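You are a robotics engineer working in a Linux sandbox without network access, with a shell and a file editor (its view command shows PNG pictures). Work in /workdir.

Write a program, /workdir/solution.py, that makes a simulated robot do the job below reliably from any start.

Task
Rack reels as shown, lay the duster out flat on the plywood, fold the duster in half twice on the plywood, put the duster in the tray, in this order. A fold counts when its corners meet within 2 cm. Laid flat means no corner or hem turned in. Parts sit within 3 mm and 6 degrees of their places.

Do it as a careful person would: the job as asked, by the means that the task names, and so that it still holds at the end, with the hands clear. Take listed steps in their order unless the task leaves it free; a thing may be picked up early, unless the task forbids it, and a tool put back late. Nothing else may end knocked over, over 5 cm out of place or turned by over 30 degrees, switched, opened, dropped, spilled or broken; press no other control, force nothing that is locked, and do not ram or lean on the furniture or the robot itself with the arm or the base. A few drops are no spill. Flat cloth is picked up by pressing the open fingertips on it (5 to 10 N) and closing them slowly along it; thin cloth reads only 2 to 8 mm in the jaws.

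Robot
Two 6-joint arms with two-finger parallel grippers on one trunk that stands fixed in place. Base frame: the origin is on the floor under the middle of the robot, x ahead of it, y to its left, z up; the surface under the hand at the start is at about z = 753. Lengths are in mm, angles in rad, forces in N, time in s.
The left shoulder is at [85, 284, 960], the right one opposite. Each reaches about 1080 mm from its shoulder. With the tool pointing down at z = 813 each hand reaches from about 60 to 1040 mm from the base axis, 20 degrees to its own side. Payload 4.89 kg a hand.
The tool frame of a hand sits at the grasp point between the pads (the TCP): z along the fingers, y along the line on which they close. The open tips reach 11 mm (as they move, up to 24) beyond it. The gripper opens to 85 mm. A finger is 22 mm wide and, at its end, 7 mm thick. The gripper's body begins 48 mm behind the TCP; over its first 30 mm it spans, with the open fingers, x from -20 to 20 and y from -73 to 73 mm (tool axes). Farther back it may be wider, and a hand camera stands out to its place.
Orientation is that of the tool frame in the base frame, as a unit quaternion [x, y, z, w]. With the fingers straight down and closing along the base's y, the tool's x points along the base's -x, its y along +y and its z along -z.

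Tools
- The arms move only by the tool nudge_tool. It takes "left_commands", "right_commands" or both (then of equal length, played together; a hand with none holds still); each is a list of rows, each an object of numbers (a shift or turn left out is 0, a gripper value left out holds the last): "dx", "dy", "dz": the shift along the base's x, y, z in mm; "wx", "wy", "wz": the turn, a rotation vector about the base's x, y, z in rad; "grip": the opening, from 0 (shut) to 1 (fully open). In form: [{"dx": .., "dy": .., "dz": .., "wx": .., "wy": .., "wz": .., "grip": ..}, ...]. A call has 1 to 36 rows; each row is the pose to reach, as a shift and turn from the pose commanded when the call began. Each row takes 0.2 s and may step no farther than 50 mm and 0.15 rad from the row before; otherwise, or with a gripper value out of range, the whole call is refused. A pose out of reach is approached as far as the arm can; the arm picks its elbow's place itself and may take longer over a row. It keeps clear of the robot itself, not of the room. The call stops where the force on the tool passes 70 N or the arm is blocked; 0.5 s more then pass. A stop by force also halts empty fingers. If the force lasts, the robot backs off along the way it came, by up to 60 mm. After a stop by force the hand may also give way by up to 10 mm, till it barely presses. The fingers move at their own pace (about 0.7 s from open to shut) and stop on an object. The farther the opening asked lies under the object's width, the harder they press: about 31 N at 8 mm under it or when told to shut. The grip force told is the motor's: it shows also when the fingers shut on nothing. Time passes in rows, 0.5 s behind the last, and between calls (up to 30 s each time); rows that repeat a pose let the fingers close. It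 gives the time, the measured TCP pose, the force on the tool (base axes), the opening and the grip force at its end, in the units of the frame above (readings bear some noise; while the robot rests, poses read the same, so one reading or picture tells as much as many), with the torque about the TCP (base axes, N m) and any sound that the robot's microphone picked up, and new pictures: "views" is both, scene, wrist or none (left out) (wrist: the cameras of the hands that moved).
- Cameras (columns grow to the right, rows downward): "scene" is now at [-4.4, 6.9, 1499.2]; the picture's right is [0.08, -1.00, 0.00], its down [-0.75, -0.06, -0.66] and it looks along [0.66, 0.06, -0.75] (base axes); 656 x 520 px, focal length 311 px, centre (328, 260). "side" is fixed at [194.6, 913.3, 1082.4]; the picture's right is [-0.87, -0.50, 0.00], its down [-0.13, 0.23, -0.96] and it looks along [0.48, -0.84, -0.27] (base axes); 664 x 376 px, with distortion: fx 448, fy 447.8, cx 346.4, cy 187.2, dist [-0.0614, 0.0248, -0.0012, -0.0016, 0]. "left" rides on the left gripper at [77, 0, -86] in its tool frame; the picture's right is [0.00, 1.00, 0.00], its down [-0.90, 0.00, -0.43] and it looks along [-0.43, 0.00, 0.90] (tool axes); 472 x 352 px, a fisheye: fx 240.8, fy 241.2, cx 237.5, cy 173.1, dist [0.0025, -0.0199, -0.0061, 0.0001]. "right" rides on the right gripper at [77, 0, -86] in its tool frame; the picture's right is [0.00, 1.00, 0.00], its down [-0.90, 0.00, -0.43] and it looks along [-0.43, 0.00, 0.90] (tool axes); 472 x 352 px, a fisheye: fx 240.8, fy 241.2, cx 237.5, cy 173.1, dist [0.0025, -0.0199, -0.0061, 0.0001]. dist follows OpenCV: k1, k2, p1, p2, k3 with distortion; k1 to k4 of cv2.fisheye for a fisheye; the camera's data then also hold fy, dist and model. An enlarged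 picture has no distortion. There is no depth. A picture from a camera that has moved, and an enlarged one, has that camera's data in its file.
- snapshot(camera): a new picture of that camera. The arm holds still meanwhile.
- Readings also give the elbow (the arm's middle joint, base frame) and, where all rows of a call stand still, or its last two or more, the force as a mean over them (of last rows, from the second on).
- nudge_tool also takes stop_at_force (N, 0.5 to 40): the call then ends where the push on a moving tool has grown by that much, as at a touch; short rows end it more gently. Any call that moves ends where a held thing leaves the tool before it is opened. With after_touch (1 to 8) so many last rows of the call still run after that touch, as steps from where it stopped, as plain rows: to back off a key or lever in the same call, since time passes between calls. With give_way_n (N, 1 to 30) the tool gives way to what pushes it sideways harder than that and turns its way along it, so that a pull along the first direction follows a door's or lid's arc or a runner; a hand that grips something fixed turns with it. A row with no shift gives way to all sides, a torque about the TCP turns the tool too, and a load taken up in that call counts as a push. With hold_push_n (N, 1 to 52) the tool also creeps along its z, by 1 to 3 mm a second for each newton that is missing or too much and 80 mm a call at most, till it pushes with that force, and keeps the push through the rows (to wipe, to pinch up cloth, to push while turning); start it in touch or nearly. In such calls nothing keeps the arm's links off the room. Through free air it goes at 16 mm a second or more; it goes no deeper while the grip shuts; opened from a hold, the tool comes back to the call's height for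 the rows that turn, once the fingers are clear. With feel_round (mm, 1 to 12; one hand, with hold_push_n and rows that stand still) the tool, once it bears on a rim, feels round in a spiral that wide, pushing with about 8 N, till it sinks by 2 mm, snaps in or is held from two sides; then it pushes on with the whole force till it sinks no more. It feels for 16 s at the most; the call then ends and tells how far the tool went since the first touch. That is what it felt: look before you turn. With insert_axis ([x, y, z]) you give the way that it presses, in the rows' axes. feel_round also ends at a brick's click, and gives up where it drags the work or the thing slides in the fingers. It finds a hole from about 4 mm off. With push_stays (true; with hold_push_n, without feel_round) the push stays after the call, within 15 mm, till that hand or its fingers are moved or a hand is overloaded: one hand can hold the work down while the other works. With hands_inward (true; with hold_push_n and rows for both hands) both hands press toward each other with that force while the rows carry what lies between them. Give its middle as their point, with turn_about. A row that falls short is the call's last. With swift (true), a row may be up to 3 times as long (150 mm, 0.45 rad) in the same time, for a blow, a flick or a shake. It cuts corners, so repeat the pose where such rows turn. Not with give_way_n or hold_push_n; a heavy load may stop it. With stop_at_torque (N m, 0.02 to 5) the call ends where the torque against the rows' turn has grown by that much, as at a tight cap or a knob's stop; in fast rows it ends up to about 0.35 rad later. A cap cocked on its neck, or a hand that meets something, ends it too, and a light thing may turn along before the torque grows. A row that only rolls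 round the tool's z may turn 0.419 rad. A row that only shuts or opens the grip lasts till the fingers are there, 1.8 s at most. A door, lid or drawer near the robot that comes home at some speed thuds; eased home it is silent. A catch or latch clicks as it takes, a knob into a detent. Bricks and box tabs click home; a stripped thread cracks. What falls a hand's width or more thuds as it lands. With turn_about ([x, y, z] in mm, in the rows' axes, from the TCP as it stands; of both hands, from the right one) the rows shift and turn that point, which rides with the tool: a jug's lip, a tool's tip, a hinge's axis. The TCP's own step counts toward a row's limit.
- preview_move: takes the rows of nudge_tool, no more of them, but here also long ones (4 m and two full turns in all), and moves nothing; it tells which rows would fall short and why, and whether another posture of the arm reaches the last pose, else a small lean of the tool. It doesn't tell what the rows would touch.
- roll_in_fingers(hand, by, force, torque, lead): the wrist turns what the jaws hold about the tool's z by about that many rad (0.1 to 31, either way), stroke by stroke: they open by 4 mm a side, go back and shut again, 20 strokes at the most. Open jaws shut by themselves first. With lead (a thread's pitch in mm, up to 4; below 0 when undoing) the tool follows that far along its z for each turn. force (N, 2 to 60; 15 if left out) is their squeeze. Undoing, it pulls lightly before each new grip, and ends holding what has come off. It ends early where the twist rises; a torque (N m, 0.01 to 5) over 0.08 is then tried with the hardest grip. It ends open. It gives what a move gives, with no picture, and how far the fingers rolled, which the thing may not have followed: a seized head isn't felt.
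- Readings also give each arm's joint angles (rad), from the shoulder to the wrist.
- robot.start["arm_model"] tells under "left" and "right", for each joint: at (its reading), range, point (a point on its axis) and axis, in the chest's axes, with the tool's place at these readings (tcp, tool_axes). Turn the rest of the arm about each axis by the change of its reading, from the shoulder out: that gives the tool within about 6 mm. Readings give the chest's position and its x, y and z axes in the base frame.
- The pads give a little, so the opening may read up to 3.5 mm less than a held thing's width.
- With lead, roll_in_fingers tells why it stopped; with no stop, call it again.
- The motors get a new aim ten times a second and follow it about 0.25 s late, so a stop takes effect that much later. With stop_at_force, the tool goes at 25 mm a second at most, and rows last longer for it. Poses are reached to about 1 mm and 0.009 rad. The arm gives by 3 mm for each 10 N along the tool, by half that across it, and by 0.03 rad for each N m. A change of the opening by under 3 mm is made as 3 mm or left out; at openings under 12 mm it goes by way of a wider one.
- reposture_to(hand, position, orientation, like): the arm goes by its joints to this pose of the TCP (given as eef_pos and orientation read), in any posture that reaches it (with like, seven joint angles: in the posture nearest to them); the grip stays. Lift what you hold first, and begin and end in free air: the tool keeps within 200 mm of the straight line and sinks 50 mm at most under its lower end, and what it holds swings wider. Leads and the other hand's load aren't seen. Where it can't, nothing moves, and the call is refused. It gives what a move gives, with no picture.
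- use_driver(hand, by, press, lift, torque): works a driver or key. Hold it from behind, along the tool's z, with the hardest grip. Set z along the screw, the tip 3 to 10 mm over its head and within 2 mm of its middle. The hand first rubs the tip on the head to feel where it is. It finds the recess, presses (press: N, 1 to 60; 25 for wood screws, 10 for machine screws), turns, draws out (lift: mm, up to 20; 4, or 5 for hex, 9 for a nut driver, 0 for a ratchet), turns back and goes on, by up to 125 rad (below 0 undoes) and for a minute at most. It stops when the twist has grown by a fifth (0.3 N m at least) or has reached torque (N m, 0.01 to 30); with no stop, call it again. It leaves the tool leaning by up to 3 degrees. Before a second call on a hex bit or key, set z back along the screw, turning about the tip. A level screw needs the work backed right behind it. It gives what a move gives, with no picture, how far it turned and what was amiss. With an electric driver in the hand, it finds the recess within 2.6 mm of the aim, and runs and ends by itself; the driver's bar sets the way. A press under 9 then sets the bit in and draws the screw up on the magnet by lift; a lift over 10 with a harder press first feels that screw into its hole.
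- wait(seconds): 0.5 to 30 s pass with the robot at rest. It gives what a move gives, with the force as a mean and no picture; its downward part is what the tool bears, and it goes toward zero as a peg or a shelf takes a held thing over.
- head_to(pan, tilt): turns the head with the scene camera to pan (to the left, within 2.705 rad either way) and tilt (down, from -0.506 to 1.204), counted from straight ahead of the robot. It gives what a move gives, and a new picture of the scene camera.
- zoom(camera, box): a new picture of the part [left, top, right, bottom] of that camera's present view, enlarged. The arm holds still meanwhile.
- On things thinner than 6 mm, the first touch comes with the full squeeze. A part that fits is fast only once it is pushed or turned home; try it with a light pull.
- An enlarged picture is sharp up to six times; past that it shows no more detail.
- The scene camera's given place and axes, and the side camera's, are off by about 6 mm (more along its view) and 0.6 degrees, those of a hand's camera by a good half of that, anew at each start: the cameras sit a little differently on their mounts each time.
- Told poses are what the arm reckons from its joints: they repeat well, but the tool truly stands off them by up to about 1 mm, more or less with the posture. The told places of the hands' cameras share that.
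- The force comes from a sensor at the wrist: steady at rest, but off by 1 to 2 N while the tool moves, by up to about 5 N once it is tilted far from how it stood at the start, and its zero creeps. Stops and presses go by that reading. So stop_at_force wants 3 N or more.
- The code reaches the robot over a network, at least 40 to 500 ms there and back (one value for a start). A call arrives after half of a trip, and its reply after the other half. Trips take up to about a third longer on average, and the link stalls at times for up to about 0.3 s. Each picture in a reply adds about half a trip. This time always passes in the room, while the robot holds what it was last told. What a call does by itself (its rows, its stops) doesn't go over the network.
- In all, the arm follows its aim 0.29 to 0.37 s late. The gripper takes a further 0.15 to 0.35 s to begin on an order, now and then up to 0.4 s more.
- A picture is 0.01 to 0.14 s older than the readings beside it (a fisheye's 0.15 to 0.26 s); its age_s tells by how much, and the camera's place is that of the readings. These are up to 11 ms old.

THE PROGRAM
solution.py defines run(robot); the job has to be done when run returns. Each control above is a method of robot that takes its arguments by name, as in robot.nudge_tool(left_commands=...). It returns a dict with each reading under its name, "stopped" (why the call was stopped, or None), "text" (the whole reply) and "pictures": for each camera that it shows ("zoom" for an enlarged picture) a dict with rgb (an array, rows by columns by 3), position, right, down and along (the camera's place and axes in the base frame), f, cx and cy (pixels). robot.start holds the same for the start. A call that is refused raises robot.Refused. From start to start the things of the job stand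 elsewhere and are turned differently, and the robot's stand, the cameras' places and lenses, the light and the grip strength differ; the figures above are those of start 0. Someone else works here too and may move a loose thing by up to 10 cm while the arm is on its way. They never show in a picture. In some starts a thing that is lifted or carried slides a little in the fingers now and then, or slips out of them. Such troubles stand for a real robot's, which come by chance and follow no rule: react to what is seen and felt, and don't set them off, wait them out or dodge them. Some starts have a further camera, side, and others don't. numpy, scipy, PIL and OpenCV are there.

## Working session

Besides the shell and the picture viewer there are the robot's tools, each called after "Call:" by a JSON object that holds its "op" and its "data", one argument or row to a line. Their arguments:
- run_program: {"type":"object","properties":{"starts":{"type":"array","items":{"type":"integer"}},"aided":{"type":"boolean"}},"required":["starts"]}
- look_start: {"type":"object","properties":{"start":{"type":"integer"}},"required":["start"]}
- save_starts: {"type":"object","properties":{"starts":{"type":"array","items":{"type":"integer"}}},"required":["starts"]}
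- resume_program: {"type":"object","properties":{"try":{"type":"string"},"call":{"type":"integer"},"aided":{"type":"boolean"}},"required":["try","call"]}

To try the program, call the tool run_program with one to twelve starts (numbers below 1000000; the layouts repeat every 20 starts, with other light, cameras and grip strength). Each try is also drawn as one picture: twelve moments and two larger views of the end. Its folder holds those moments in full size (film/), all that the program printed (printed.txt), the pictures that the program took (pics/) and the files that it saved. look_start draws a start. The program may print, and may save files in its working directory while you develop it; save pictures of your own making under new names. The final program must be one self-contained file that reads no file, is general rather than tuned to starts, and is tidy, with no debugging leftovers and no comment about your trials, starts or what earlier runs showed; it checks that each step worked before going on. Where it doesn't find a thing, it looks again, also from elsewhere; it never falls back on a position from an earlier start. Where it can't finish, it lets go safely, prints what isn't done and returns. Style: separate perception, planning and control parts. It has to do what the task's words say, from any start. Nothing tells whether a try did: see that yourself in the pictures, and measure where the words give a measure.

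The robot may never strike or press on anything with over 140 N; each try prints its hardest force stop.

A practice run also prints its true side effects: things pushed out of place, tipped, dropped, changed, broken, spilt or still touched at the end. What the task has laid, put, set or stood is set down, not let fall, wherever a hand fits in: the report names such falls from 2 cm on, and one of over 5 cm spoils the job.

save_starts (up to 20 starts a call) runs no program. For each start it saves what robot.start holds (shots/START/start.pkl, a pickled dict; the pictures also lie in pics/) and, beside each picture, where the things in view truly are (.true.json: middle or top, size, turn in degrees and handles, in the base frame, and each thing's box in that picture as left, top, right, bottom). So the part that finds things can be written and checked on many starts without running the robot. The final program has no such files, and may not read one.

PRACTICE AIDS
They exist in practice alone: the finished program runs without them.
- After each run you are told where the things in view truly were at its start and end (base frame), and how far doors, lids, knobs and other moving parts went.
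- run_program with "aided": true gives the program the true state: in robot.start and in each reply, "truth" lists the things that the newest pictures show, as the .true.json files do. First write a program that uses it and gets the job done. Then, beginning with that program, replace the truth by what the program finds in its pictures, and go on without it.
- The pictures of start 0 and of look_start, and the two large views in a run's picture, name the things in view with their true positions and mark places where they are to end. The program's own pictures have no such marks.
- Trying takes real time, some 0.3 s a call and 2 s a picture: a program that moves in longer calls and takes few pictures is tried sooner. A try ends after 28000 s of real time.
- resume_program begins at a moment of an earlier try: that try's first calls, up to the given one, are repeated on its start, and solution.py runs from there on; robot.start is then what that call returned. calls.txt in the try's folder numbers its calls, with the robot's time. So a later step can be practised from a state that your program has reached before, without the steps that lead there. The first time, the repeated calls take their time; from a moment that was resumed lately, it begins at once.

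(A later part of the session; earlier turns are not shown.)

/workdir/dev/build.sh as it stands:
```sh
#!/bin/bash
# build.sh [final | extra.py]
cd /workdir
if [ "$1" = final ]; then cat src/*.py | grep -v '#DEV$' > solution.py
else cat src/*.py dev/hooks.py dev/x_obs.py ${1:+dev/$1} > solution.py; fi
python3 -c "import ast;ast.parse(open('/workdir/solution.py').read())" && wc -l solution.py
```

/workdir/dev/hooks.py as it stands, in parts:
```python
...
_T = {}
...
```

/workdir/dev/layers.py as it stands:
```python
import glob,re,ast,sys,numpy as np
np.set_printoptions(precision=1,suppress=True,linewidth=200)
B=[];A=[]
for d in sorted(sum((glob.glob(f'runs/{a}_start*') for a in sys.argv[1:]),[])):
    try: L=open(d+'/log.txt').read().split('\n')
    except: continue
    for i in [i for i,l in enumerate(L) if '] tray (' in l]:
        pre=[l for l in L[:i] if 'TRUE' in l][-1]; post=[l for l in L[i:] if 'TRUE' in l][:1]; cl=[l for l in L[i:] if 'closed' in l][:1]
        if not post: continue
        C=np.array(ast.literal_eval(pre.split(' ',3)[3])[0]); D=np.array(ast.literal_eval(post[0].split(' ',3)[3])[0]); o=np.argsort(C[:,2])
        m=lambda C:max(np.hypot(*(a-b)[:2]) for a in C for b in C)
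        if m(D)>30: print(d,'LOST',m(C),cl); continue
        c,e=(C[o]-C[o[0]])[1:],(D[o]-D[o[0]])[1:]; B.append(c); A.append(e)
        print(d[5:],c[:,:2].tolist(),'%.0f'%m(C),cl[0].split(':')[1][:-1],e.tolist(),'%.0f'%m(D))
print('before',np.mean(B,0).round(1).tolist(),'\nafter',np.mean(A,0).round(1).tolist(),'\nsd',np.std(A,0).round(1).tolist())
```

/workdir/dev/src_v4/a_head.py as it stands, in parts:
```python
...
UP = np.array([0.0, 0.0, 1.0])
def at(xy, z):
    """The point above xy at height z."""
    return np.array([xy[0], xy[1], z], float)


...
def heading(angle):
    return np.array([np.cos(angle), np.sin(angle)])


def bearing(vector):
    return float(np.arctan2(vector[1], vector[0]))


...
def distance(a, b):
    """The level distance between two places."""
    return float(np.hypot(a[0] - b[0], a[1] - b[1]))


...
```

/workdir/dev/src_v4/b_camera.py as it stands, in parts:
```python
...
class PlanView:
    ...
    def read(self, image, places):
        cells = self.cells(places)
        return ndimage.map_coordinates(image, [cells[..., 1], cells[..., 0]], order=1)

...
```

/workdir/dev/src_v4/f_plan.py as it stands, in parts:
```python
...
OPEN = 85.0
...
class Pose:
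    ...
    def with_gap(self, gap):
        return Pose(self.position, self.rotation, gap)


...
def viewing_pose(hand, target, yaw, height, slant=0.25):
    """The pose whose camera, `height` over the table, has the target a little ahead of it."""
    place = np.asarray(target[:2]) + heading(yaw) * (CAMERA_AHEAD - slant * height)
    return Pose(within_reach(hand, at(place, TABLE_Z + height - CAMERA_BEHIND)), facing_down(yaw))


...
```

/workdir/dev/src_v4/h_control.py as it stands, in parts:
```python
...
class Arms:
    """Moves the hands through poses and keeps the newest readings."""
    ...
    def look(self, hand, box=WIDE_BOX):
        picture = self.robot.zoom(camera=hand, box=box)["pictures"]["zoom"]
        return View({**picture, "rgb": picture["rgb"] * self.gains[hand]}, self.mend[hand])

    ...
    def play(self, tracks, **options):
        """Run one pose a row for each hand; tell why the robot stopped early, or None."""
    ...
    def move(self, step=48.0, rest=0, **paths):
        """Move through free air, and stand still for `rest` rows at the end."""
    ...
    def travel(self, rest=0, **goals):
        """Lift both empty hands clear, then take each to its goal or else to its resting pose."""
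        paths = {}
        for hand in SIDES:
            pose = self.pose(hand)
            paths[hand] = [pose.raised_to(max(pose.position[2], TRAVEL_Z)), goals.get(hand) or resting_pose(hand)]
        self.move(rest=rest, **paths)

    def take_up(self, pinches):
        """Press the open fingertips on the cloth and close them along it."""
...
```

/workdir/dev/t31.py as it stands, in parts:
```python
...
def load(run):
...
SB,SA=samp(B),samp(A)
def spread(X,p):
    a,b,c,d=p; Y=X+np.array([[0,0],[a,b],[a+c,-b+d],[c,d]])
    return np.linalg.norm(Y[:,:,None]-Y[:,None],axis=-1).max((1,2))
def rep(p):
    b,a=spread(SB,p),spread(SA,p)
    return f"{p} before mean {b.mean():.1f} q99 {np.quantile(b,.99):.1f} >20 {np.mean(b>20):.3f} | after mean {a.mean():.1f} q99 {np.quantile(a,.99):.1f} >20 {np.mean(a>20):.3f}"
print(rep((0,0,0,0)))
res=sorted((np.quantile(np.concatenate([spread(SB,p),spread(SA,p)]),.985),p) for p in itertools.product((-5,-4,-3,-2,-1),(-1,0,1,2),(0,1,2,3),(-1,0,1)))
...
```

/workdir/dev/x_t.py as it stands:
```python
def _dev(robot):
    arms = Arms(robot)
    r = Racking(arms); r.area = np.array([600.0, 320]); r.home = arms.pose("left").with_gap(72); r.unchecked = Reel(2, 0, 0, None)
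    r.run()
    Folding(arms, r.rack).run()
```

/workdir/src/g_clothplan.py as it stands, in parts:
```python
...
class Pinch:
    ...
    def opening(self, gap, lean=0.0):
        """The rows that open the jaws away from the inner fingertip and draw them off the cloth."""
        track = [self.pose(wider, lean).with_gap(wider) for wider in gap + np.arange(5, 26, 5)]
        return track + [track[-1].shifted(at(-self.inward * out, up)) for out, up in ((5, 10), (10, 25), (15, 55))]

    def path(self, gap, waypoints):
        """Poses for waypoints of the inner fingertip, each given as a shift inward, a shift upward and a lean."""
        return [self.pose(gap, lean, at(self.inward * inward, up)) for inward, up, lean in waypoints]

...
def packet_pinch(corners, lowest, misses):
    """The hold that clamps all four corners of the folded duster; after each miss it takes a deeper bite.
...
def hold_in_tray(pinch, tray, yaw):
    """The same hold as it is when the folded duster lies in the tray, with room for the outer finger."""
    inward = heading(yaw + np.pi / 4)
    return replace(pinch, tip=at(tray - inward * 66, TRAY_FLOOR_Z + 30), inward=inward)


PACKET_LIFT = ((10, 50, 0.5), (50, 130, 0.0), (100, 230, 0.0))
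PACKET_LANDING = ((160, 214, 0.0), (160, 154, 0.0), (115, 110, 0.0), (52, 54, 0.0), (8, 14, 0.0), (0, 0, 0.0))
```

Call:
{"op": "run_program", "data": {
  "starts": [70,71,72,73,74,75,76,77,78,79],
  "aided": true
}}

```text
start 70: the program ran to its end; ended at 152 s after 60 calls; force stops 0; side effects: none; picture: runs/064_start70/film.png
truly, at the start (base frame, mm): reel rack middle [863.0, 461.0, 795.0], turned -88.0 degrees; large red reel middle [715.0, 450.0, 762.0], turned 114.0 degrees; large green reel middle [730.0, 363.0, 762.0], turned -81.0 degrees; large blue reel middle [708.0, 530.0, 762.0], turned -90.0 degrees; medium red reel middle [640.0, 325.0, 762.0], turned 98.0 degrees; medium green reel middle [629.0, 515.0, 762.0], turned -86.0 degrees; medium blue reel middle [596.0, 403.0, 762.0], turned -126.0 degrees; small red reel middle [561.0, 504.0, 762.0], turned -135.0 degrees; small green reel middle [715.0, 596.0, 762.0], turned 148.0 degrees; small blue reel middle [506.0, 349.0, 762.0], turned -164.0 degrees; duster middle [697.0, 126.0, 770.0], its own corners [[642.0, 155.0, 756.0], [659.0, 43.0, 756.0], [787.0, 7.0, 756.0], [703.0, 269.0, 757.0]], 39% lying open; plywood top [705.0, 90.0, 753.0], turned -90.0 degrees; tray top [628.0, -252.0, 754.0], turned -90.0 degrees; tray middle [628.0, -252.0, 765.0], turned -90.0 degrees
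truly, at the end (base frame, mm): reel rack middle [863.0, 461.0, 795.0], turned -88.0 degrees; large red reel middle [715.0, 450.0, 762.0], turned 114.0 degrees; large green reel middle [730.0, 363.0, 762.0], turned -81.0 degrees; large blue reel middle [708.0, 530.0, 762.0], turned -90.0 degrees; medium red reel middle [640.0, 325.0, 762.0], turned 98.0 degrees; medium green reel middle [629.0, 515.0, 762.0], turned -86.0 degrees; medium blue reel middle [596.0, 403.0, 762.0], turned -126.0 degrees; small red reel middle [561.0, 504.0, 762.0], turned -135.0 degrees; small green reel middle [715.0, 596.0, 762.0], turned 148.0 degrees; small blue reel middle [506.0, 349.0, 762.0], turned -164.0 degrees; duster middle [621.0, -259.0, 766.0], its own corners [[556.0, -336.0, 778.0], [546.0, -331.0, 758.0], [549.0, -343.0, 763.0], [547.0, -343.0, 774.0]], 27% lying open; plywood top [705.0, 90.0, 753.0], turned -90.0 degrees; tray top [628.0, -252.0, 754.0], turned -90.0 degrees; tray middle [628.0, -252.0, 765.0], turned -90.0 degrees; plug middle [766.0, -395.0, 768.0], turned 67.0 degrees; wire coil middle [828.0, -398.0, 800.0], turned -83.0 degrees

start 71: the program ran to its end; ended at 141 s after 59 calls; force stops 0; side effects: none; picture: runs/064_start71/film.png
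truly, at the start (base frame, mm): reel rack middle [840.0, 302.0, 795.0], turned -104.0 degrees; large red reel middle [716.0, 294.0, 762.0], turned -59.0 degrees; large green reel middle [698.0, 204.0, 762.0], turned -101.0 degrees; large blue reel middle [719.0, 400.0, 762.0], turned 87.0 degrees; medium red reel middle [588.0, 212.0, 762.0], turned 64.0 degrees; medium green reel middle [592.0, 369.0, 762.0], turned 22.0 degrees; medium blue reel middle [624.0, 284.0, 762.0], turned -102.0 degrees; small red reel middle [523.0, 380.0, 762.0], turned -33.0 degrees; small green reel middle [651.0, 442.0, 762.0], turned 111.0 degrees; small blue reel middle [543.0, 287.0, 762.0], turned 58.0 degrees; duster middle [727.0, -50.0, 770.0], its own corners [[702.0, 0.0, 756.0], [670.0, -106.0, 758.0], [752.0, -187.0, 759.0], [799.0, 80.0, 757.0]], 39% lying open; plywood top [705.0, -60.0, 753.0], turned -90.0 degrees; tray top [628.0, -402.0, 754.0], turned -90.0 degrees; tray middle [628.0, -402.0, 765.0], turned -90.0 degrees; shard middle [858.0, -426.0, 757.0], turned 147.0 degrees; shard middle [833.0, -466.0, 754.0], turned 168.0 degrees
truly, at the end (base frame, mm): reel rack middle [840.0, 302.0, 795.0], turned -104.0 degrees; large red reel middle [716.0, 294.0, 762.0], turned -59.0 degrees; large green reel middle [698.0, 204.0, 762.0], turned -101.0 degrees; large blue reel middle [719.0, 400.0, 762.0], turned 87.0 degrees; medium red reel middle [588.0, 212.0, 762.0], turned 64.0 degrees; medium green reel middle [592.0, 369.0, 762.0], turned 22.0 degrees; medium blue reel middle [624.0, 284.0, 762.0], turned -102.0 degrees; small red reel middle [523.0, 380.0, 762.0], turned -33.0 degrees; small green reel middle [651.0, 442.0, 762.0], turned 111.0 degrees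; small blue reel middle [543.0, 287.0, 762.0], turned 58.0 degrees; duster middle [621.0, -404.0, 765.0], its own corners [[545.0, -469.0, 776.0], [543.0, -472.0, 757.0], [542.0, -482.0, 761.0], [545.0, -484.0, 767.0]], 27% lying open; plywood top [705.0, -60.0, 753.0], turned -90.0 degrees; tray top [628.0, -402.0, 754.0], turned -90.0 degrees; tray middle [628.0, -402.0, 765.0], turned -90.0 degrees; plug middle [766.0, -545.0, 768.0], turned 67.0 degrees; wire coil middle [828.0, -548.0, 800.0], turned -83.0 degrees

start 72: the program ran to its end; ended at 179 s after 65 calls; force stops 0; side effects: none; picture: runs/064_start72/film.png
truly, at the start (base frame, mm): reel rack middle [643.0, 253.0, 795.0], turned -92.0 degrees; large red reel middle [551.0, 244.0, 762.0], turned -79.0 degrees; large green reel middle [559.0, 163.0, 762.0], turned -95.0 degrees; large blue reel middle [494.0, 352.0, 762.0], turned -114.0 degrees; medium red reel middle [492.0, 152.0, 762.0], turned -90.0 degrees; medium green reel middle [742.0, 199.0, 762.0], turned 57.0 degrees; medium blue reel middle [442.0, 248.0, 762.0], turned 4.0 degrees; small red reel middle [363.0, 376.0, 762.0], turned -143.0 degrees; small green reel middle [372.0, 192.0, 762.0], turned -158.0 degrees; small blue reel middle [379.0, 278.0, 762.0], turned 115.0 degrees; duster middle [617.0, -72.0, 771.0], its own corners [[564.0, -53.0, 756.0], [607.0, -153.0, 758.0], [725.0, -149.0, 758.0], [580.0, 63.0, 757.0]], 37% lying open; plywood top [555.0, -110.0, 753.0], turned -90.0 degrees; tray top [478.0, -452.0, 754.0], turned -90.0 degrees; leaflet middle [891.0, 137.0, 883.0], turned -90.0 degrees; tray middle [478.0, -452.0, 765.0], turned -90.0 degrees; shard middle [708.0, -476.0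, 757.0], turned 147.0 degrees
truly, at the end (base frame, mm): reel rack middle [643.0, 253.0, 795.0], turned -92.0 degrees; large red reel middle [551.0, 244.0, 762.0], turned -79.0 degrees; large green reel middle [559.0, 163.0, 762.0], turned -95.0 degrees; large blue reel middle [494.0, 352.0, 762.0], turned -114.0 degrees; medium red reel middle [492.0, 152.0, 762.0], turned -90.0 degrees; medium green reel middle [742.0, 199.0, 762.0], turned 57.0 degrees; medium blue reel middle [442.0, 248.0, 762.0], turned 4.0 degrees; small red reel middle [363.0, 376.0, 762.0], turned -143.0 degrees; small green reel middle [372.0, 192.0, 762.0], turned -158.0 degrees; small blue reel middle [379.0, 278.0, 762.0], turned 115.0 degrees; duster middle [461.0, -456.0, 765.0], its own corners [[390.0, -529.0, 777.0], [380.0, -522.0, 757.0], [385.0, -537.0, 759.0], [387.0, -537.0, 766.0]], 27% lying open; plywood top [555.0, -110.0, 753.0], turned -90.0 degrees; tray top [478.0, -452.0, 754.0], turned -90.0 degrees; tray middle [478.0, -452.0, 765.0], turned -90.0 degrees; plug middle [616.0, -595.0, 768.0], turned 67.0 degrees; wire coil middle [678.0, -598.0, 800.0], turned -83.0 degrees

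start 73: the program ran to its end; ended at 157 s after 58 calls; force stops 0; side effects: none; picture: runs/064_start73/film.png
truly, at the start (base frame, mm): reel rack middle [804.0, 438.0, 795.0], turned -90.0 degrees; large red reel middle [624.0, 399.0, 762.0], turned 102.0 degrees; large green reel middle [531.0, 352.0, 762.0], turned -171.0 degrees; large blue reel middle [712.0, 412.0, 762.0], turned -160.0 degrees; medium red reel middle [544.0, 585.0, 762.0], turned 88.0 degrees; medium green reel middle [551.0, 512.0, 762.0], turned 55.0 degrees; medium blue reel middle [884.0, 401.0, 762.0], turned -116.0 degrees; small red reel middle [693.0, 570.0, 762.0], turned 137.0 degrees; small green reel middle [556.0, 434.0, 762.0], turned -77.0 degrees; small blue reel middle [698.0, 322.0, 762.0], turned 85.0 degrees; duster middle [778.0, 54.0, 771.0], its own corners [[737.0, 102.0, 756.0], [729.0, -10.0, 756.0], [833.0, -74.0, 757.0], [814.0, 189.0, 757.0]], 37% lying open; plywood top [705.0, 90.0, 753.0], turned -90.0 degrees; tray top [624.0, -263.0, 754.0], turned -90.0 degrees; tray middle [624.0, -263.0, 765.0], turned -90.0 degrees
truly, at the end (base frame, mm): reel rack middle [804.0, 438.0, 795.0], turned -90.0 degrees; large red reel middle [624.0, 399.0, 762.0], turned 102.0 degrees; large green reel middle [531.0, 352.0, 762.0], turned -171.0 degrees; large blue reel middle [712.0, 412.0, 762.0], turned -160.0 degrees; medium red reel middle [544.0, 585.0, 762.0], turned 88.0 degrees; medium green reel middle [551.0, 512.0, 762.0], turned 55.0 degrees; medium blue reel middle [884.0, 401.0, 762.0], turned -116.0 degrees; small red reel middle [693.0, 570.0, 762.0], turned 137.0 degrees; small green reel middle [556.0, 434.0, 762.0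], turned -77.0 degrees; small blue reel middle [698.0, 322.0, 762.0], turned 85.0 degrees; duster middle [617.0, -265.0, 765.0], its own corners [[544.0, -337.0, 775.0], [538.0, -334.0, 758.0], [543.0, -346.0, 760.0], [547.0, -348.0, 766.0]], 27% lying open; plywood top [705.0, 90.0, 753.0], turned -90.0 degrees; tray top [624.0, -263.0, 754.0], turned -90.0 degrees; tray middle [624.0, -263.0, 765.0], turned -90.0 degrees; plug middle [766.0, -395.0, 768.0], turned 67.0 degrees; wire coil middle [828.0, -398.0, 800.0], turned -83.0 degrees

start 74: the program ran to its end; ended at 147 s after 61 calls; force stops 0; side effects: none; picture: runs/064_start74/film.png
truly, at the start (base frame, mm): reel rack middle [826.0, 459.0, 795.0], turned -100.0 degrees; large red reel middle [666.0, 438.0, 762.0], turned -87.0 degrees; large green reel middle [698.0, 357.0, 762.0], turned -75.0 degrees; large blue reel middle [718.0, 519.0, 762.0], turned -155.0 degrees; medium red reel middle [575.0, 397.0, 762.0], turned -139.0 degrees; medium green reel middle [495.0, 508.0, 762.0], turned 120.0 degrees; medium blue reel middle [572.0, 506.0, 762.0], turned -89.0 degrees; small red reel middle [588.0, 581.0, 762.0], turned 26.0 degrees; small green reel middle [681.0, 604.0, 762.0], turned 141.0 degrees; small blue reel middle [483.0, 384.0, 762.0], turned 151.0 degrees; duster middle [667.0, 120.0, 771.0], its own corners [[624.0, 152.0, 756.0], [636.0, 44.0, 756.0], [753.0, 13.0, 757.0], [655.0, 258.0, 757.0]], 36% lying open; plywood top [655.0, 90.0, 753.0], turned -90.0 degrees; tray top [567.0, -266.0, 754.0], turned -91.0 degrees
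truly, at the end (base frame, mm): reel rack middle [826.0, 459.0, 795.0], turned -100.0 degrees; large red reel middle [666.0, 438.0, 762.0], turned -87.0 degrees; large green reel middle [698.0, 357.0, 762.0], turned -75.0 degrees; large blue reel middle [718.0, 519.0, 762.0], turned -155.0 degrees; medium red reel middle [575.0, 397.0, 762.0], turned -139.0 degrees; medium green reel middle [495.0, 508.0, 762.0], turned 120.0 degrees; medium blue reel middle [572.0, 506.0, 762.0], turned -89.0 degrees; small red reel middle [588.0, 581.0, 762.0], turned 26.0 degrees; small green reel middle [681.0, 604.0, 762.0], turned 141.0 degrees; small blue reel middle [483.0, 384.0, 762.0], turned 151.0 degrees; duster middle [557.0, -269.0, 765.0], its own corners [[481.0, -339.0, 776.0], [478.0, -337.0, 757.0], [482.0, -351.0, 760.0], [483.0, -350.0, 766.0]], 26% lying open; plywood top [655.0, 90.0, 753.0], turned -90.0 degrees; tray top [567.0, -266.0, 754.0], turned -91.0 degrees; tray middle [567.0, -266.0, 765.0], turned -91.0 degrees; plug middle [716.0, -395.0, 768.0], turned 67.0 degrees; wire coil middle [778.0, -398.0, 800.0], turned -83.0 degrees

start 75: the program ran to its end; ended at 148 s after 60 calls; force stops 0; side effects: none; picture: runs/064_start75/film.png
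truly, at the start (base frame, mm): reel rack middle [863.0, 323.0, 795.0], turned 85.0 degrees; large red reel middle [685.0, 343.0, 762.0], turned -86.0 degrees; large green reel middle [757.0, 299.0, 762.0], turned -92.0 degrees; large blue reel middle [763.0, 394.0, 762.0], turned -98.0 degrees; medium red reel middle [589.0, 258.0, 762.0], turned -91.0 degrees; medium green reel middle [615.0, 425.0, 762.0], turned -97.0 degrees; medium blue reel middle [733.0, 484.0, 762.0], turned 30.0 degrees; small red reel middle [526.0, 468.0, 762.0], turned -5.0 degrees; small green reel middle [571.0, 358.0, 762.0], turned -5.0 degrees; small blue reel middle [517.0, 257.0, 762.0], turned -120.0 degrees; duster middle [696.0, 4.0, 773.0], its own corners [[638.0, 37.0, 756.0], [669.0, -71.0, 756.0], [788.0, -90.0, 756.0], [646.0, 118.0, 756.0]], 33% lying open; plywood top [705.0, -10.0, 753.0], turned -90.0 degrees; tray top [611.0, -356.0, 754.0], turned -89.0 degrees; tray middle [611.0, -356.0, 765.0], turned -89.0 degrees
truly, at the end (base frame, mm): reel rack middle [863.0, 323.0, 795.0], turned 85.0 degrees; large red reel middle [685.0, 343.0, 762.0], turned -86.0 degrees; large green reel middle [757.0, 299.0, 762.0], turned -92.0 degrees; large blue reel middle [763.0, 394.0, 762.0], turned -98.0 degrees; medium red reel middle [589.0, 258.0, 762.0], turned -91.0 degrees; medium green reel middle [615.0, 425.0, 762.0], turned -97.0 degrees; medium blue reel middle [733.0, 484.0, 762.0], turned 30.0 degrees; small red reel middle [526.0, 468.0, 762.0], turned -5.0 degrees; small green reel middle [571.0, 358.0, 762.0], turned -5.0 degrees; small blue reel middle [517.0, 257.0, 762.0], turned -120.0 degrees; duster middle [601.0, -358.0, 766.0], its own corners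 [[529.0, -431.0, 776.0], [531.0, -431.0, 757.0], [533.0, -444.0, 760.0], [530.0, -442.0, 769.0]], 26% lying open; plywood top [705.0, -10.0, 753.0], turned -90.0 degrees; tray top [611.0, -356.0, 754.0], turned -89.0 degrees; tray middle [611.0, -356.0, 765.0], turned -89.0 degrees; plug middle [766.0, -495.0, 768.0], turned 67.0 degrees; wire coil middle [828.0, -498.0, 800.0], turned -83.0 degrees

start 76: the program ran to its end; ended at 155 s after 61 calls; force stops 0; side effects: none; picture: runs/064_start76/film.png
truly, at the start (base frame, mm): reel rack middle [694.0, 244.0, 795.0], turned -91.0 degrees; large red reel middle [576.0, 286.0, 762.0], turned -9.0 degrees; large green reel middle [555.0, 159.0, 762.0], turned -86.0 degrees; large blue reel middle [593.0, 368.0, 762.0], turned 79.0 degrees; medium red reel middle [467.0, 299.0, 762.0], turned -166.0 degrees; medium green reel middle [797.0, 330.0, 762.0], turned -14.0 degrees; medium blue reel middle [788.0, 199.0, 762.0], turned -75.0 degrees; small red reel middle [519.0, 386.0, 762.0], turned -13.0 degrees; small green reel middle [427.0, 237.0, 762.0], turned 101.0 degrees; small blue reel middle [445.0, 144.0, 762.0], turned 46.0 degrees; duster middle [624.0, -72.0, 771.0], its own corners [[602.0, -22.0, 756.0], [556.0, -119.0, 756.0], [641.0, -203.0, 757.0], [672.0, 53.0, 757.0]], 35% lying open; plywood top [605.0, -110.0, 753.0], turned -90.0 degrees; tray top [528.0, -452.0, 754.0], turned -90.0 degrees; tray middle [528.0, -452.0, 765.0], turned -90.0 degrees; shard middle [758.0, -476.0, 757.0], turned 147.0 degrees; leaflet middle [949.0, 145.0, 883.0], turned -90.0 degrees
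truly, at the end (base frame, mm): reel rack middle [694.0, 244.0, 795.0], turned -91.0 degrees; large red reel middle [576.0, 286.0, 762.0], turned -9.0 degrees; large green reel middle [555.0, 159.0, 762.0], turned -86.0 degrees; large blue reel middle [593.0, 368.0, 762.0], turned 79.0 degrees; medium red reel middle [467.0, 299.0, 762.0], turned -166.0 degrees; medium green reel middle [797.0, 330.0, 762.0], turned -14.0 degrees; medium blue reel middle [788.0, 199.0, 762.0], turned -75.0 degrees; small red reel middle [519.0, 386.0, 762.0], turned -13.0 degrees; small green reel middle [427.0, 237.0, 762.0], turned 101.0 degrees; small blue reel middle [445.0, 144.0, 762.0], turned 46.0 degrees; duster middle [525.0, -453.0, 765.0], its own corners [[453.0, -527.0, 775.0], [449.0, -522.0, 757.0], [452.0, -535.0, 761.0], [454.0, -537.0, 766.0]], 27% lying open; plywood top [605.0, -110.0, 753.0], turned -90.0 degrees; tray top [528.0, -452.0, 754.0], turned -90.0 degrees; tray middle [528.0, -452.0, 765.0], turned -90.0 degrees; plug middle [666.0, -595.0, 768.0], turned 67.0 degrees; wire coil middle [728.0, -598.0, 800.0], turned -83.0 degrees

start 77: the program ran to its end; ended at 167 s after 58 calls; force stops 0; side effects: none; picture: runs/064_start77/film.png
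truly, at the start (base frame, mm): reel rack middle [837.0, 322.0, 795.0], turned 109.0 degrees; large red reel middle [720.0, 301.0, 762.0], turned -97.0 degrees; large green reel middle [508.0, 197.0, 762.0], turned -84.0 degrees; large blue reel middle [708.0, 380.0, 762.0], turned -90.0 degrees; medium red reel middle [610.0, 301.0, 762.0], turned -64.0 degrees; medium green reel middle [564.0, 420.0, 762.0], turned 102.0 degrees; medium blue reel middle [646.0, 226.0, 762.0], turned 2.0 degrees; small red reel middle [533.0, 307.0, 762.0], turned 29.0 degrees; small green reel middle [635.0, 410.0, 762.0], turned 102.0 degrees; small blue reel middle [584.0, 168.0, 762.0], turned -114.0 degrees; duster middle [682.0, -31.0, 770.0], its own corners [[636.0, 3.0, 756.0], [642.0, -105.0, 756.0], [764.0, -141.0, 758.0], [687.0, 111.0, 757.0]], 37% lying open; plywood top [705.0, -60.0, 753.0], turned -90.0 degrees; tray top [616.0, -411.0, 754.0], turned -92.0 degrees; tray middle [616.0, -411.0, 765.0], turned -92.0 degrees
truly, at the end (base frame, mm): reel rack middle [837.0, 322.0, 795.0], turned 109.0 degrees; large red reel middle [720.0, 301.0, 762.0], turned -97.0 degrees; large green reel middle [508.0, 197.0, 762.0], turned -84.0 degrees; large blue reel middle [708.0, 380.0, 762.0], turned -90.0 degrees; medium red reel middle [610.0, 301.0, 762.0], turned -64.0 degrees; medium green reel middle [564.0, 420.0, 762.0], turned 102.0 degrees; medium blue reel middle [646.0, 226.0, 762.0], turned 2.0 degrees; small red reel middle [533.0, 307.0, 762.0], turned 29.0 degrees; small green reel middle [635.0, 410.0, 762.0], turned 102.0 degrees; small blue reel middle [584.0, 168.0, 762.0], turned -114.0 degrees; duster middle [606.0, -411.0, 765.0], its own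 corners [[531.0, -481.0, 775.0], [525.0, -477.0, 758.0], [529.0, -490.0, 760.0], [532.0, -492.0, 766.0]], 27% lying open; plywood top [705.0, -60.0, 753.0], turned -90.0 degrees; tray top [616.0, -411.0, 754.0], turned -92.0 degrees; tray middle [616.0, -411.0, 765.0], turned -92.0 degrees; plug middle [766.0, -545.0, 768.0], turned 67.0 degrees; wire coil middle [828.0, -548.0, 800.0], turned -83.0 degrees

start 78: the program ran to its end; ended at 143 s after 59 calls; force stops 0; side effects: none; picture: runs/064_start78/film.png
truly, at the start (base frame, mm): reel rack middle [784.0, 310.0, 795.0], turned -97.0 degrees; large red reel middle [597.0, 285.0, 762.0], turned -98.0 degrees; large green reel middle [684.0, 222.0, 762.0], turned -94.0 degrees; large blue reel middle [682.0, 379.0, 762.0], turned 51.0 degrees; medium red reel middle [515.0, 208.0, 762.0], turned -160.0 degrees; medium green reel middle [573.0, 384.0, 762.0], turned -75.0 degrees; medium blue reel middle [499.0, 295.0, 762.0], turned -135.0 degrees; small red reel middle [461.0, 414.0, 762.0], turned -177.0 degrees; small green reel middle [431.0, 301.0, 762.0], turned -174.0 degrees; small blue reel middle [429.0, 217.0, 762.0], turned 140.0 degrees; duster middle [651.0, -37.0, 771.0], its own corners [[628.0, 6.0, 756.0], [593.0, -92.0, 756.0], [674.0, -173.0, 756.0], [709.0, 91.0, 757.0]], 37% lying open; plywood top [605.0, -60.0, 753.0], turned -90.0 degrees; tray top [528.0, -402.0, 754.0], turned -90.0 degrees; tray middle [528.0, -402.0, 765.0], turned -90.0 degrees; leaflet middle [956.0, 213.0, 883.0], turned -91.0 degrees; shard middle [758.0, -426.0, 757.0], turned 147.0 degrees
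truly, at the end (base frame, mm): reel rack middle [784.0, 310.0, 795.0], turned -97.0 degrees; large red reel middle [597.0, 285.0, 762.0], turned -98.0 degrees; large green reel middle [684.0, 222.0, 762.0], turned -94.0 degrees; large blue reel middle [682.0, 379.0, 762.0], turned 51.0 degrees; medium red reel middle [515.0, 208.0, 762.0], turned -160.0 degrees; medium green reel middle [573.0, 384.0, 762.0], turned -75.0 degrees; medium blue reel middle [499.0, 295.0, 762.0], turned -135.0 degrees; small red reel middle [461.0, 414.0, 762.0], turned -177.0 degrees; small green reel middle [431.0, 301.0, 762.0], turned -174.0 degrees; small blue reel middle [429.0, 217.0, 762.0], turned 140.0 degrees; duster middle [517.0, -407.0, 765.0], its own corners [[448.0, -482.0, 777.0], [437.0, -475.0, 757.0], [443.0, -488.0, 761.0], [445.0, -490.0, 773.0]], 26% lying open; plywood top [605.0, -60.0, 753.0], turned -90.0 degrees; tray top [528.0, -402.0, 754.0], turned -90.0 degrees; tray middle [528.0, -402.0, 765.0], turned -90.0 degrees; plug middle [666.0, -545.0, 768.0], turned 67.0 degrees; wire coil middle [728.0, -548.0, 800.0], turned -83.0 degrees

start 79: the program ran to its end; ended at 157 s after 59 calls; force stops 0; side effects: none; picture: runs/064_start79/film.png
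truly, at the start (base frame, mm): reel rack middle [755.0, 395.0, 795.0], turned -90.0 degrees; large red reel middle [841.0, 418.0, 762.0], turned -98.0 degrees; large green reel middle [611.0, 336.0, 762.0], turned -98.0 degrees; large blue reel middle [563.0, 465.0, 762.0], turned -85.0 degrees; medium red reel middle [481.0, 275.0, 762.0], turned 120.0 degrees; medium green reel middle [462.0, 403.0, 762.0], turned -61.0 degrees; medium blue reel middle [647.0, 455.0, 762.0], turned -38.0 degrees; small red reel middle [707.0, 546.0, 762.0], turned -112.0 degrees; small green reel middle [488.0, 339.0, 762.0], turned 97.0 degrees; small blue reel middle [458.0, 519.0, 762.0], turned -146.0 degrees; duster middle [719.0, 60.0, 773.0], its own corners [[660.0, 93.0, 756.0], [690.0, -15.0, 756.0], [820.0, -32.0, 758.0], [664.0, 177.0, 756.0]], 33% lying open; plywood top [655.0, 40.0, 753.0], turned -90.0 degrees; tray top [561.0, -308.0, 754.0], turned -89.0 degrees; tray middle [561.0, -308.0, 765.0], turned -89.0 degrees
truly, at the end (base frame, mm): reel rack middle [755.0, 395.0, 795.0], turned -90.0 degrees; large red reel middle [841.0, 418.0, 762.0], turned -98.0 degrees; large green reel middle [611.0, 336.0, 762.0], turned -98.0 degrees; large blue reel middle [563.0, 465.0, 762.0], turned -85.0 degrees; medium red reel middle [481.0, 275.0, 762.0], turned 120.0 degrees; medium green reel middle [462.0, 403.0, 762.0], turned -61.0 degrees; medium blue reel middle [647.0, 455.0, 762.0], turned -38.0 degrees; small red reel middle [707.0, 546.0, 762.0], turned -112.0 degrees; small green reel middle [488.0, 339.0, 762.0], turned 97.0 degrees; small blue reel middle [458.0, 519.0, 762.0], turned -146.0 degrees; duster middle [555.0, -314.0, 765.0], its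 own corners [[478.0, -381.0, 775.0], [479.0, -382.0, 757.0], [476.0, -392.0, 761.0], [478.0, -394.0, 767.0]], 26% lying open; plywood top [655.0, 40.0, 753.0], turned -90.0 degrees; tray top [561.0, -308.0, 754.0], turned -89.0 degrees; tray middle [561.0, -308.0, 765.0], turned -89.0 degrees; plug middle [716.0, -445.0, 768.0], turned 67.0 degrees; wire coil middle [778.0, -448.0, 800.0], turned -83.0 degrees
```

```bash
cd /workdir && python3 dev/layers.py 064; python3 dev/pk.py 064
```

```text
064_start70 [[0, -6], [-2, -5], [9, 1]] 13  8.3 [[3, -12, 5], [1, -12, 16], [10, -5, 20]] 12
064_start71 [[-2, -2], [-1, -5], [0, 8]] 13  7.9 [[-1, -10, 4], [2, -12, 10], [2, 3, 19]] 15
064_start72 [[4, -9], [2, -10], [7, -2]] 10  8.6 [[5, -15, 2], [7, -15, 9], [10, -7, 20]] 17
064_start73 [[3, -6], [0, -7], [3, 4]] 11  8.4 [[5, -12, 2], [9, -14, 8], [6, -3, 17]] 17
064_start74 [[3, -6], [0, -8], [2, 3]] 11  9.1 [[4, -14, 3], [5, -13, 9], [3, -2, 19]] 15
064_start75 [[2, -4], [-2, -4], [-1, 8]] 12  8.7 [[2, -13, 3], [-1, -11, 12], [-2, 0, 19]] 14
064_start76 [[2, -7], [-2, -11], [2, -1]] 11  8.5 [[3, -13, 4], [5, -15, 9], [4, -5, 18]] 16
064_start77 [[2, -4], [-2, -9], [1, 3]] 12  9.7 [[4, -13, 2], [7, -15, 8], [6, -4, 17]] 17
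064_start78 [[4, -9], [0, -13], [5, -6]] 13  8.0 [[6, -13, 4], [8, -15, 16], [11, -7, 20]] 17
064_start79 [[-1, -4], [-2, -8], [1, 6]] 14  8.8 [[-3, -10, 4], [-1, -12, 10], [-1, 1, 18]] 13
before [[1.7, -5.7, 5.3], [-0.9, -8.0, 12.3], [2.9, 2.4, 17.5]] 
after [[2.8, -12.5, 3.3], [4.2, -13.4, 10.7], [4.9, -2.9, 18.7]] 
sd [[2.7, 1.5, 1.0], [3.5, 1.5, 2.9], [4.3, 3.2, 1.1]]
064_start71    gap 7.9 gf 35 | z 780.3>782.5 F 6>6 | along [-21, -24, -26, -16] across [2, 2, -1, 7] z [6, 12, 18, 24] 13>15
064_start78    gap 8.0 gf 35 | z 779.8>782.1 F 6>7 | along [-19, -22, -28, -20] across [12, 3, 3, 4] z [6, 11, 21, 24] 13>17
064_start70    gap 8.3 gf 24 | z 780.3>782.5 F 6>6 | along [-22, -26, -27, -15] across [1, -3, -1, -5] z [6, 12, 23, 25] 13>12
064_start73    gap 8.4 gf 42 | z 779.9>781.2 F 8>8 | along [-25, -27, -30, -20] across [4, -2, 0, 5] z [6, 11, 17, 23] 11>17
064_start76    gap 8.5 gf 32 | z 779.7>782.3 F 6>6 | along [-20, -23, -29, -19] across [6, 0, 0, 4] z [6, 11, 17, 23] 11>16
064_start72    gap 8.6 gf 33 | z 779.5>782.4 F 7>6 | along [-24, -27, -29, -20] across [9, 0, 0, 2] z [7, 11, 18, 24] 10>17
064_start75    gap 8.7 gf 22 | z 780.5>782.7 F 6>6 | along [-24, -25, -28, -19] across [-1, -5, -2, 6] z [6, 12, 18, 24] 12>14
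064_start79    gap 8.8 gf 20 | z 780.0>782.6 F 6>6 | along [-19, -23, -26, -14] across [2, 0, -2, 5] z [6, 12, 18, 23] 14>13
064_start74    gap 9.1 gf 22 | z 779.9>782.2 F 5>6 | along [-24, -26, -29, -20] across [3, -4, -3, 3] z [7, 12, 18, 24] 11>15
064_start77    gap 9.7 gf 23 | z 779.7>782.1 F 6>6 | along [-24, -25, -31, -21] across [5, 1, 0, 6] z [6, 11, 17, 23] 12>17
```

```bash
cd /workdir && cat > dev/t32.py <<'E'
exec(open('dev/t31.py').read().split('rng=')[0])
B4,A4=load('064')
rng=np.random.default_rng(0)
def res(*Xs): return np.concatenate([X-X.mean(0) for X in Xs])
def samp(R,m,n=6000):
    F=R.reshape(len(R),-1); return rng.multivariate_normal(np.zeros(8),np.cov(F.T)*1.15+1e-6*np.eye(8),n).reshape(n,4,2)+m
SB,SA=samp(res(B,B4),B4.mean(0)),samp(res(A,A4),A4.mean(0))
exec('def spread'+open('dev/t31.py').read().split('def spread')[1].split('print(rep((0')[0])
print(rep((0,0,0,0)))
r=sorted((np.quantile(np.concatenate([spread(SB,p),spread(SA,p)]),.985),p) for p in itertools.product((-3,-2,-1,0,1),(-1,0,1,2),(-5,-4,-3,-2,-1),(0,1,2,3,4)))
for q,p in r[:8]: print(rep(p))
print(rep((0,1,-3.3,2.7)))
E
python3 dev/t32.py
```

```text
(0, 0, 0, 0) before mean 12.1 q99 16.8 >20 0.001 | after mean 15.3 q99 21.8 >20 0.040
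(-3, 0, -3, 1) before mean 13.2 q99 17.5 >20 0.001 | after mean 14.3 q99 19.3 >20 0.005
(-3, 1, -3, 2) before mean 13.9 q99 17.8 >20 0.001 | after mean 14.3 q99 19.3 >20 0.005
(-3, 0, -4, 1) before mean 13.4 q99 17.7 >20 0.001 | after mean 14.4 q99 19.2 >20 0.005
(-3, 1, -4, 2) before mean 14.0 q99 18.0 >20 0.002 | after mean 14.3 q99 19.2 >20 0.005
(-3, 0, -2, 1) before mean 13.2 q99 17.4 >20 0.001 | after mean 14.4 q99 19.4 >20 0.006
(-2, 0, -4, 1) before mean 12.9 q99 17.6 >20 0.001 | after mean 14.4 q99 19.5 >20 0.007
(-3, 0, -5, 1) before mean 13.6 q99 18.1 >20 0.002 | after mean 14.5 q99 19.2 >20 0.005
(-3, 1, -2, 2) before mean 13.8 q99 17.7 >20 0.001 | after mean 14.3 q99 19.4 >20 0.006
(0, 1, -3.3, 2.7) before mean 12.9 q99 17.9 >20 0.001 | after mean 14.4 q99 20.1 >20 0.012
```

```bash
cd /workdir && cat dev/x_p4.py; ls dev; sed -n 40,60p runs/064_start77/calls.txt | cut -c1-110; cat runs/064_start77/log.txt | tail -8
```

```text
def _dev(robot):
    arms = Arms(robot)
    f = Folding(arms, Rack(np.array([755.0, 395.0]), np.pi / 2, [3, 3, 3]))
    f.board = np.array([655.0, 40.0]); f.spreads = 1
    if robot.start["time"] < 310:
        f.place = np.array([560.0, -70.0]); f.stage = HALVED
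        arms.gains["left"] = np.ones(3)
        def first(): f.judge(f.view_duster())
    else:
        f.tray = (np.array([561.0, -308.0]), 0.0); f.place = f.tray[0]; f.stage = QUARTERED
        def first(): f.judge(f.view_duster())
    f.find_things = first
    try: f.run()
    except (GiveUp, Trouble) as t: log("GiveUp", t)
    C = np.array(_T["duster"]["own_corners"])
    print("RESULT", f.spreads, f.stage, "max %.0f" % max(distance(a, b) for a in C for b in C))
build.sh
carry_tpl.py
common.py
e1.py
e2.py
e3.py
e4.py
e5.py
e6.py
e7.py
e8.py
e9.py
final_v1.py
final_v2.py
final_v3.py
final_v4.py
fold2.py
folds.pkl
go.sh
heapsum.sh
hooks.py
layers.py
lib0.py
m0.png
m12.png
m18.png
m6.png
mont.py
o.png
o2.png
pk.py
src_036
src_038
src_044
src_v3
src_v4
stages.py
sum.py
t1.py
t10.py
t11.py
t12.py
t13.py
t14.py
t15.py
t16.py
t17.py
t18.py
t2.py
t3.py
t30.py
t31.py
t32.py
t4.py
t5.py
t6.py
t7.py
t8.py
t9.py
t_reels.py
v.sh
x_5018.py
x_c.py
x_carry.py
x_cloth.py
x_drop.py
x_fall.py
x_heap.py
x_obs.py
x_p1.py
x_p2.py
x_p3.py
x_p4.py
x_pack.py
x_reels.py
x_res.py
x_slip.py
x_t.py
x_tray.py
x_v.py
40 118.6 s nudge_tool
41 120.3 s nudge_tool
42 121.8 s nudge_tool
43 127.1 s nudge_tool
44 127.5 s zoom
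45 132.0 s nudge_tool
46 133.4 s head_to
47 136.3 s nudge_tool
48 136.7 s zoom
49 139.4 s nudge_tool
50 141.4 s nudge_tool
51 143.9 s nudge_tool
52 148.9 s nudge_tool
53 155.0 s nudge_tool
54 155.4 s snapshot
55 160.3 s nudge_tool
56 162.9 s nudge_tool
57 165.8 s nudge_tool
58 166.2 s zoom
[127.1] TRUE 2 ([[502, -188, 773], [501, -191, 756], [503, -195, 761], [499, -200, 767]], 785.0, 0.26)
[127.1] look 3 area 0.250 sides [155.5 150.7 147.4 150.6] diag [212.1 215.1] [[503, -43], [500, -198], [651, -195], [654, -47]] True
[136.3] tray (array([ 617.2, -410.2]), np.float64(-0.046121023232156055)) [1.2 0.8]
[143.9] pressed {'right': array([0. , 0. , 1.5])}
[148.9] closed {'right': 9.7}
[155.0] tray again [-8.6  1.1] ([[683, -347, 1027], [678, -349, 995], [681, -352, 1002], [681, -352, 1010]], 1027.0, 0.11)
[165.8] TRUE 3 ([[531, -481, 775], [525, -477, 758], [529, -490, 760], [532, -492, 766]], 781.0, 0.27)
[165.8] look 4 area 0.257 sides [158.2 155.1 144.7 148.6] diag [215.1 213.5] [[539, -329], [534, -487], [689, -483], [687, -338]] True
```

```bash
cd /workdir && cat > dev/x_land.py <<'E'
V = dict(VARIANT)
def _dev(robot):
    arms = Arms(robot)
    corners = np.array(V.get("corners", [[503, -43], [500, -198], [651, -195], [654, -47]]), float)
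    tray = V.get("tray", (np.array([617.2, -410.2]), -0.046))
    pinch = packet_pinch(corners, corners[1] + V.get("low", 2.5), 0)
    rot = V.get("rot", 0.0)
    if rot:
        inward = heading(bearing(pinch.inward) + rot); depth = distance(pinch.tip, corners[1])
        pinch = replace(pinch, inward=inward, tip=at(corners[1] + inward * depth + pinch.inward * V.get("deep", 0), pinch.tip[2]))
    arms.take_up({"right": pinch})
    gap = arms.gap("right")
    hold = hold_in_tray(pinch, *tray)
    hold = replace(hold, inward=heading(bearing(hold.inward) + rot + V.get("twist", 0)), tip=hold.tip + UP * V.get("dz", 0))
    landing = V.get("landing", PACKET_LANDING)
    arms.move(step=25, rest=2, right=pinch.path(gap, V.get("lift", PACKET_LIFT)) + hold.path(gap, landing[:1]))
    arms.move(step=20, right=hold.path(gap, landing))
    lean = landing[-1][2]
    if "drag" in V:
        hold = replace(hold, tip=hold.tip + at(V["drag"], 0))
        arms.move(step=10, right=hold.path(gap, landing[-1:]))
    arms.play({"right": hold.opening(gap, lean)})
    arms.travel(rest=2, right=viewing_pose("right", tray[0], 0.0, 430).with_gap(OPEN)); arms.look("right")
    C = np.array(_T["duster"]["own_corners"]); D = (C - C[1])[[2, 3, 0]]
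    print("RESULT", V, "gap", gap, D.astype(int).tolist(), "max %.1f" % max(distance(a, b) for a in C for b in C), "top", _T["duster"]["top_z"])
E
cat > dev/land.sh <<'E'
#!/bin/bash
cd /workdir; sed "s/VARIANT/$1/" dev/x_land.py > dev/x_t.py; dev/build.sh x_t.py
E
chmod +x dev/land.sh; dev/land.sh "landing=PACKET_LANDING[:-2]+((8,14,-0.3),(0,0,-0.55))"
```

```text
1682 solution.py
```

Call:
{"op": "resume_program", "data": {
  "try": "064_start77",
  "call": 48,
  "aided": true
}}

```text
start 77: the program ran to its end; ended at 167 s after 9 calls; force stops 0; side effects: none; picture: runs/065_start77/film.png
truly, at the start (base frame, mm): reel rack middle [837.0, 322.0, 795.0], turned 109.0 degrees; large red reel middle [720.0, 301.0, 762.0], turned -97.0 degrees; large green reel middle [508.0, 197.0, 762.0], turned -84.0 degrees; large blue reel middle [708.0, 380.0, 762.0], turned -90.0 degrees; medium red reel middle [610.0, 301.0, 762.0], turned -64.0 degrees; medium green reel middle [564.0, 420.0, 762.0], turned 102.0 degrees; medium blue reel middle [646.0, 226.0, 762.0], turned 2.0 degrees; small red reel middle [533.0, 307.0, 762.0], turned 29.0 degrees; small green reel middle [635.0, 410.0, 762.0], turned 102.0 degrees; small blue reel middle [584.0, 168.0, 762.0], turned -114.0 degrees; duster middle [682.0, -31.0, 770.0], its own corners [[636.0, 3.0, 756.0], [642.0, -105.0, 756.0], [764.0, -141.0, 758.0], [687.0, 111.0, 757.0]], 37% lying open; plywood top [705.0, -60.0, 753.0], turned -90.0 degrees; tray top [616.0, -411.0, 754.0], turned -92.0 degrees; tray middle [616.0, -411.0, 765.0], turned -92.0 degrees
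truly, at the end (base frame, mm): reel rack middle [837.0, 322.0, 795.0], turned 109.0 degrees; large red reel middle [720.0, 301.0, 762.0], turned -97.0 degrees; large green reel middle [508.0, 197.0, 762.0], turned -84.0 degrees; large blue reel middle [708.0, 380.0, 762.0], turned -90.0 degrees; medium red reel middle [610.0, 301.0, 762.0], turned -64.0 degrees; medium green reel middle [564.0, 420.0, 762.0], turned 102.0 degrees; medium blue reel middle [646.0, 226.0, 762.0], turned 2.0 degrees; small red reel middle [533.0, 307.0, 762.0], turned 29.0 degrees; small green reel middle [635.0, 410.0, 762.0], turned 102.0 degrees; small blue reel middle [584.0, 168.0, 762.0], turned -114.0 degrees; duster middle [603.0, -416.0, 765.0], its own corners [[527.0, -485.0, 775.0], [525.0, -484.0, 758.0], [526.0, -497.0, 760.0], [528.0, -496.0, 767.0]], 26% lying open; plywood top [705.0, -60.0, 753.0], turned -90.0 degrees; tray top [616.0, -411.0, 754.0], turned -92.0 degrees; tray middle [616.0, -411.0, 765.0], turned -92.0 degrees; plug middle [766.0, -545.0, 768.0], turned 67.0 degrees; wire coil middle [828.0, -548.0, 800.0], turned -83.0 degrees
RESULT {'landing': ((160, 214, 0.0), (160, 154, 0.0), (115, 110, 0.0), (52, 54, 0.0), (8, 14, -0.3), (0, 0, -0.55))} gap 8.7 [[1, -13, 2], [3, -12, 9], [2, -1, 17]] max 13.0 top 781.0
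```

```bash
cd /workdir && dev/land.sh "rot=0.4"
```

```text
1682 solution.py
```

Call:
{"op": "resume_program", "data": {
  "try": "064_start77",
  "call": 48,
  "aided": true
}}

```text
start 77: the program ran to its end; ended at 165 s after 9 calls; force stops 0; side effects: none; picture: runs/066_start77/film.png
truly, at the start (base frame, mm): reel rack middle [837.0, 322.0, 795.0], turned 109.0 degrees; large red reel middle [720.0, 301.0, 762.0], turned -97.0 degrees; large green reel middle [508.0, 197.0, 762.0], turned -84.0 degrees; large blue reel middle [708.0, 380.0, 762.0], turned -90.0 degrees; medium red reel middle [610.0, 301.0, 762.0], turned -64.0 degrees; medium green reel middle [564.0, 420.0, 762.0], turned 102.0 degrees; medium blue reel middle [646.0, 226.0, 762.0], turned 2.0 degrees; small red reel middle [533.0, 307.0, 762.0], turned 29.0 degrees; small green reel middle [635.0, 410.0, 762.0], turned 102.0 degrees; small blue reel middle [584.0, 168.0, 762.0], turned -114.0 degrees; duster middle [682.0, -31.0, 770.0], its own corners [[636.0, 3.0, 756.0], [642.0, -105.0, 756.0], [764.0, -141.0, 758.0], [687.0, 111.0, 757.0]], 37% lying open; plywood top [705.0, -60.0, 753.0], turned -90.0 degrees; tray top [616.0, -411.0, 754.0], turned -92.0 degrees; tray middle [616.0, -411.0, 765.0], turned -92.0 degrees
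truly, at the end (base frame, mm): reel rack middle [837.0, 322.0, 795.0], turned 109.0 degrees; large red reel middle [720.0, 301.0, 762.0], turned -97.0 degrees; large green reel middle [508.0, 197.0, 762.0], turned -84.0 degrees; large blue reel middle [708.0, 380.0, 762.0], turned -90.0 degrees; medium red reel middle [610.0, 301.0, 762.0], turned -64.0 degrees; medium green reel middle [564.0, 420.0, 762.0], turned 102.0 degrees; medium blue reel middle [646.0, 226.0, 762.0], turned 2.0 degrees; small red reel middle [533.0, 307.0, 762.0], turned 29.0 degrees; small green reel middle [635.0, 410.0, 762.0], turned 102.0 degrees; small blue reel middle [584.0, 168.0, 762.0], turned -114.0 degrees; duster middle [614.0, -414.0, 768.0], its own corners [[553.0, -493.0, 774.0], [555.0, -492.0, 757.0], [551.0, -505.0, 757.0], [557.0, -506.0, 766.0]], 26% lying open; plywood top [705.0, -60.0, 753.0], turned -90.0 degrees; tray top [616.0, -411.0, 754.0], turned -92.0 degrees; tray middle [616.0, -411.0, 765.0], turned -92.0 degrees; plug middle [766.0, -545.0, 768.0], turned 67.0 degrees; wire coil middle [828.0, -548.0, 800.0], turned -83.0 degrees
RESULT {'rot': 0.4} gap 9.1 [[-4, -13, 0], [2, -14, 9], [-2, -1, 17]] max 14.1 top 793.0
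```

```bash
cd /workdir && dev/land.sh "drag=(0,-16), landing=PACKET_LANDING[:-2]+((8,14,-0.3),(0,0,-0.55))"
```

```text
1682 solution.py
```

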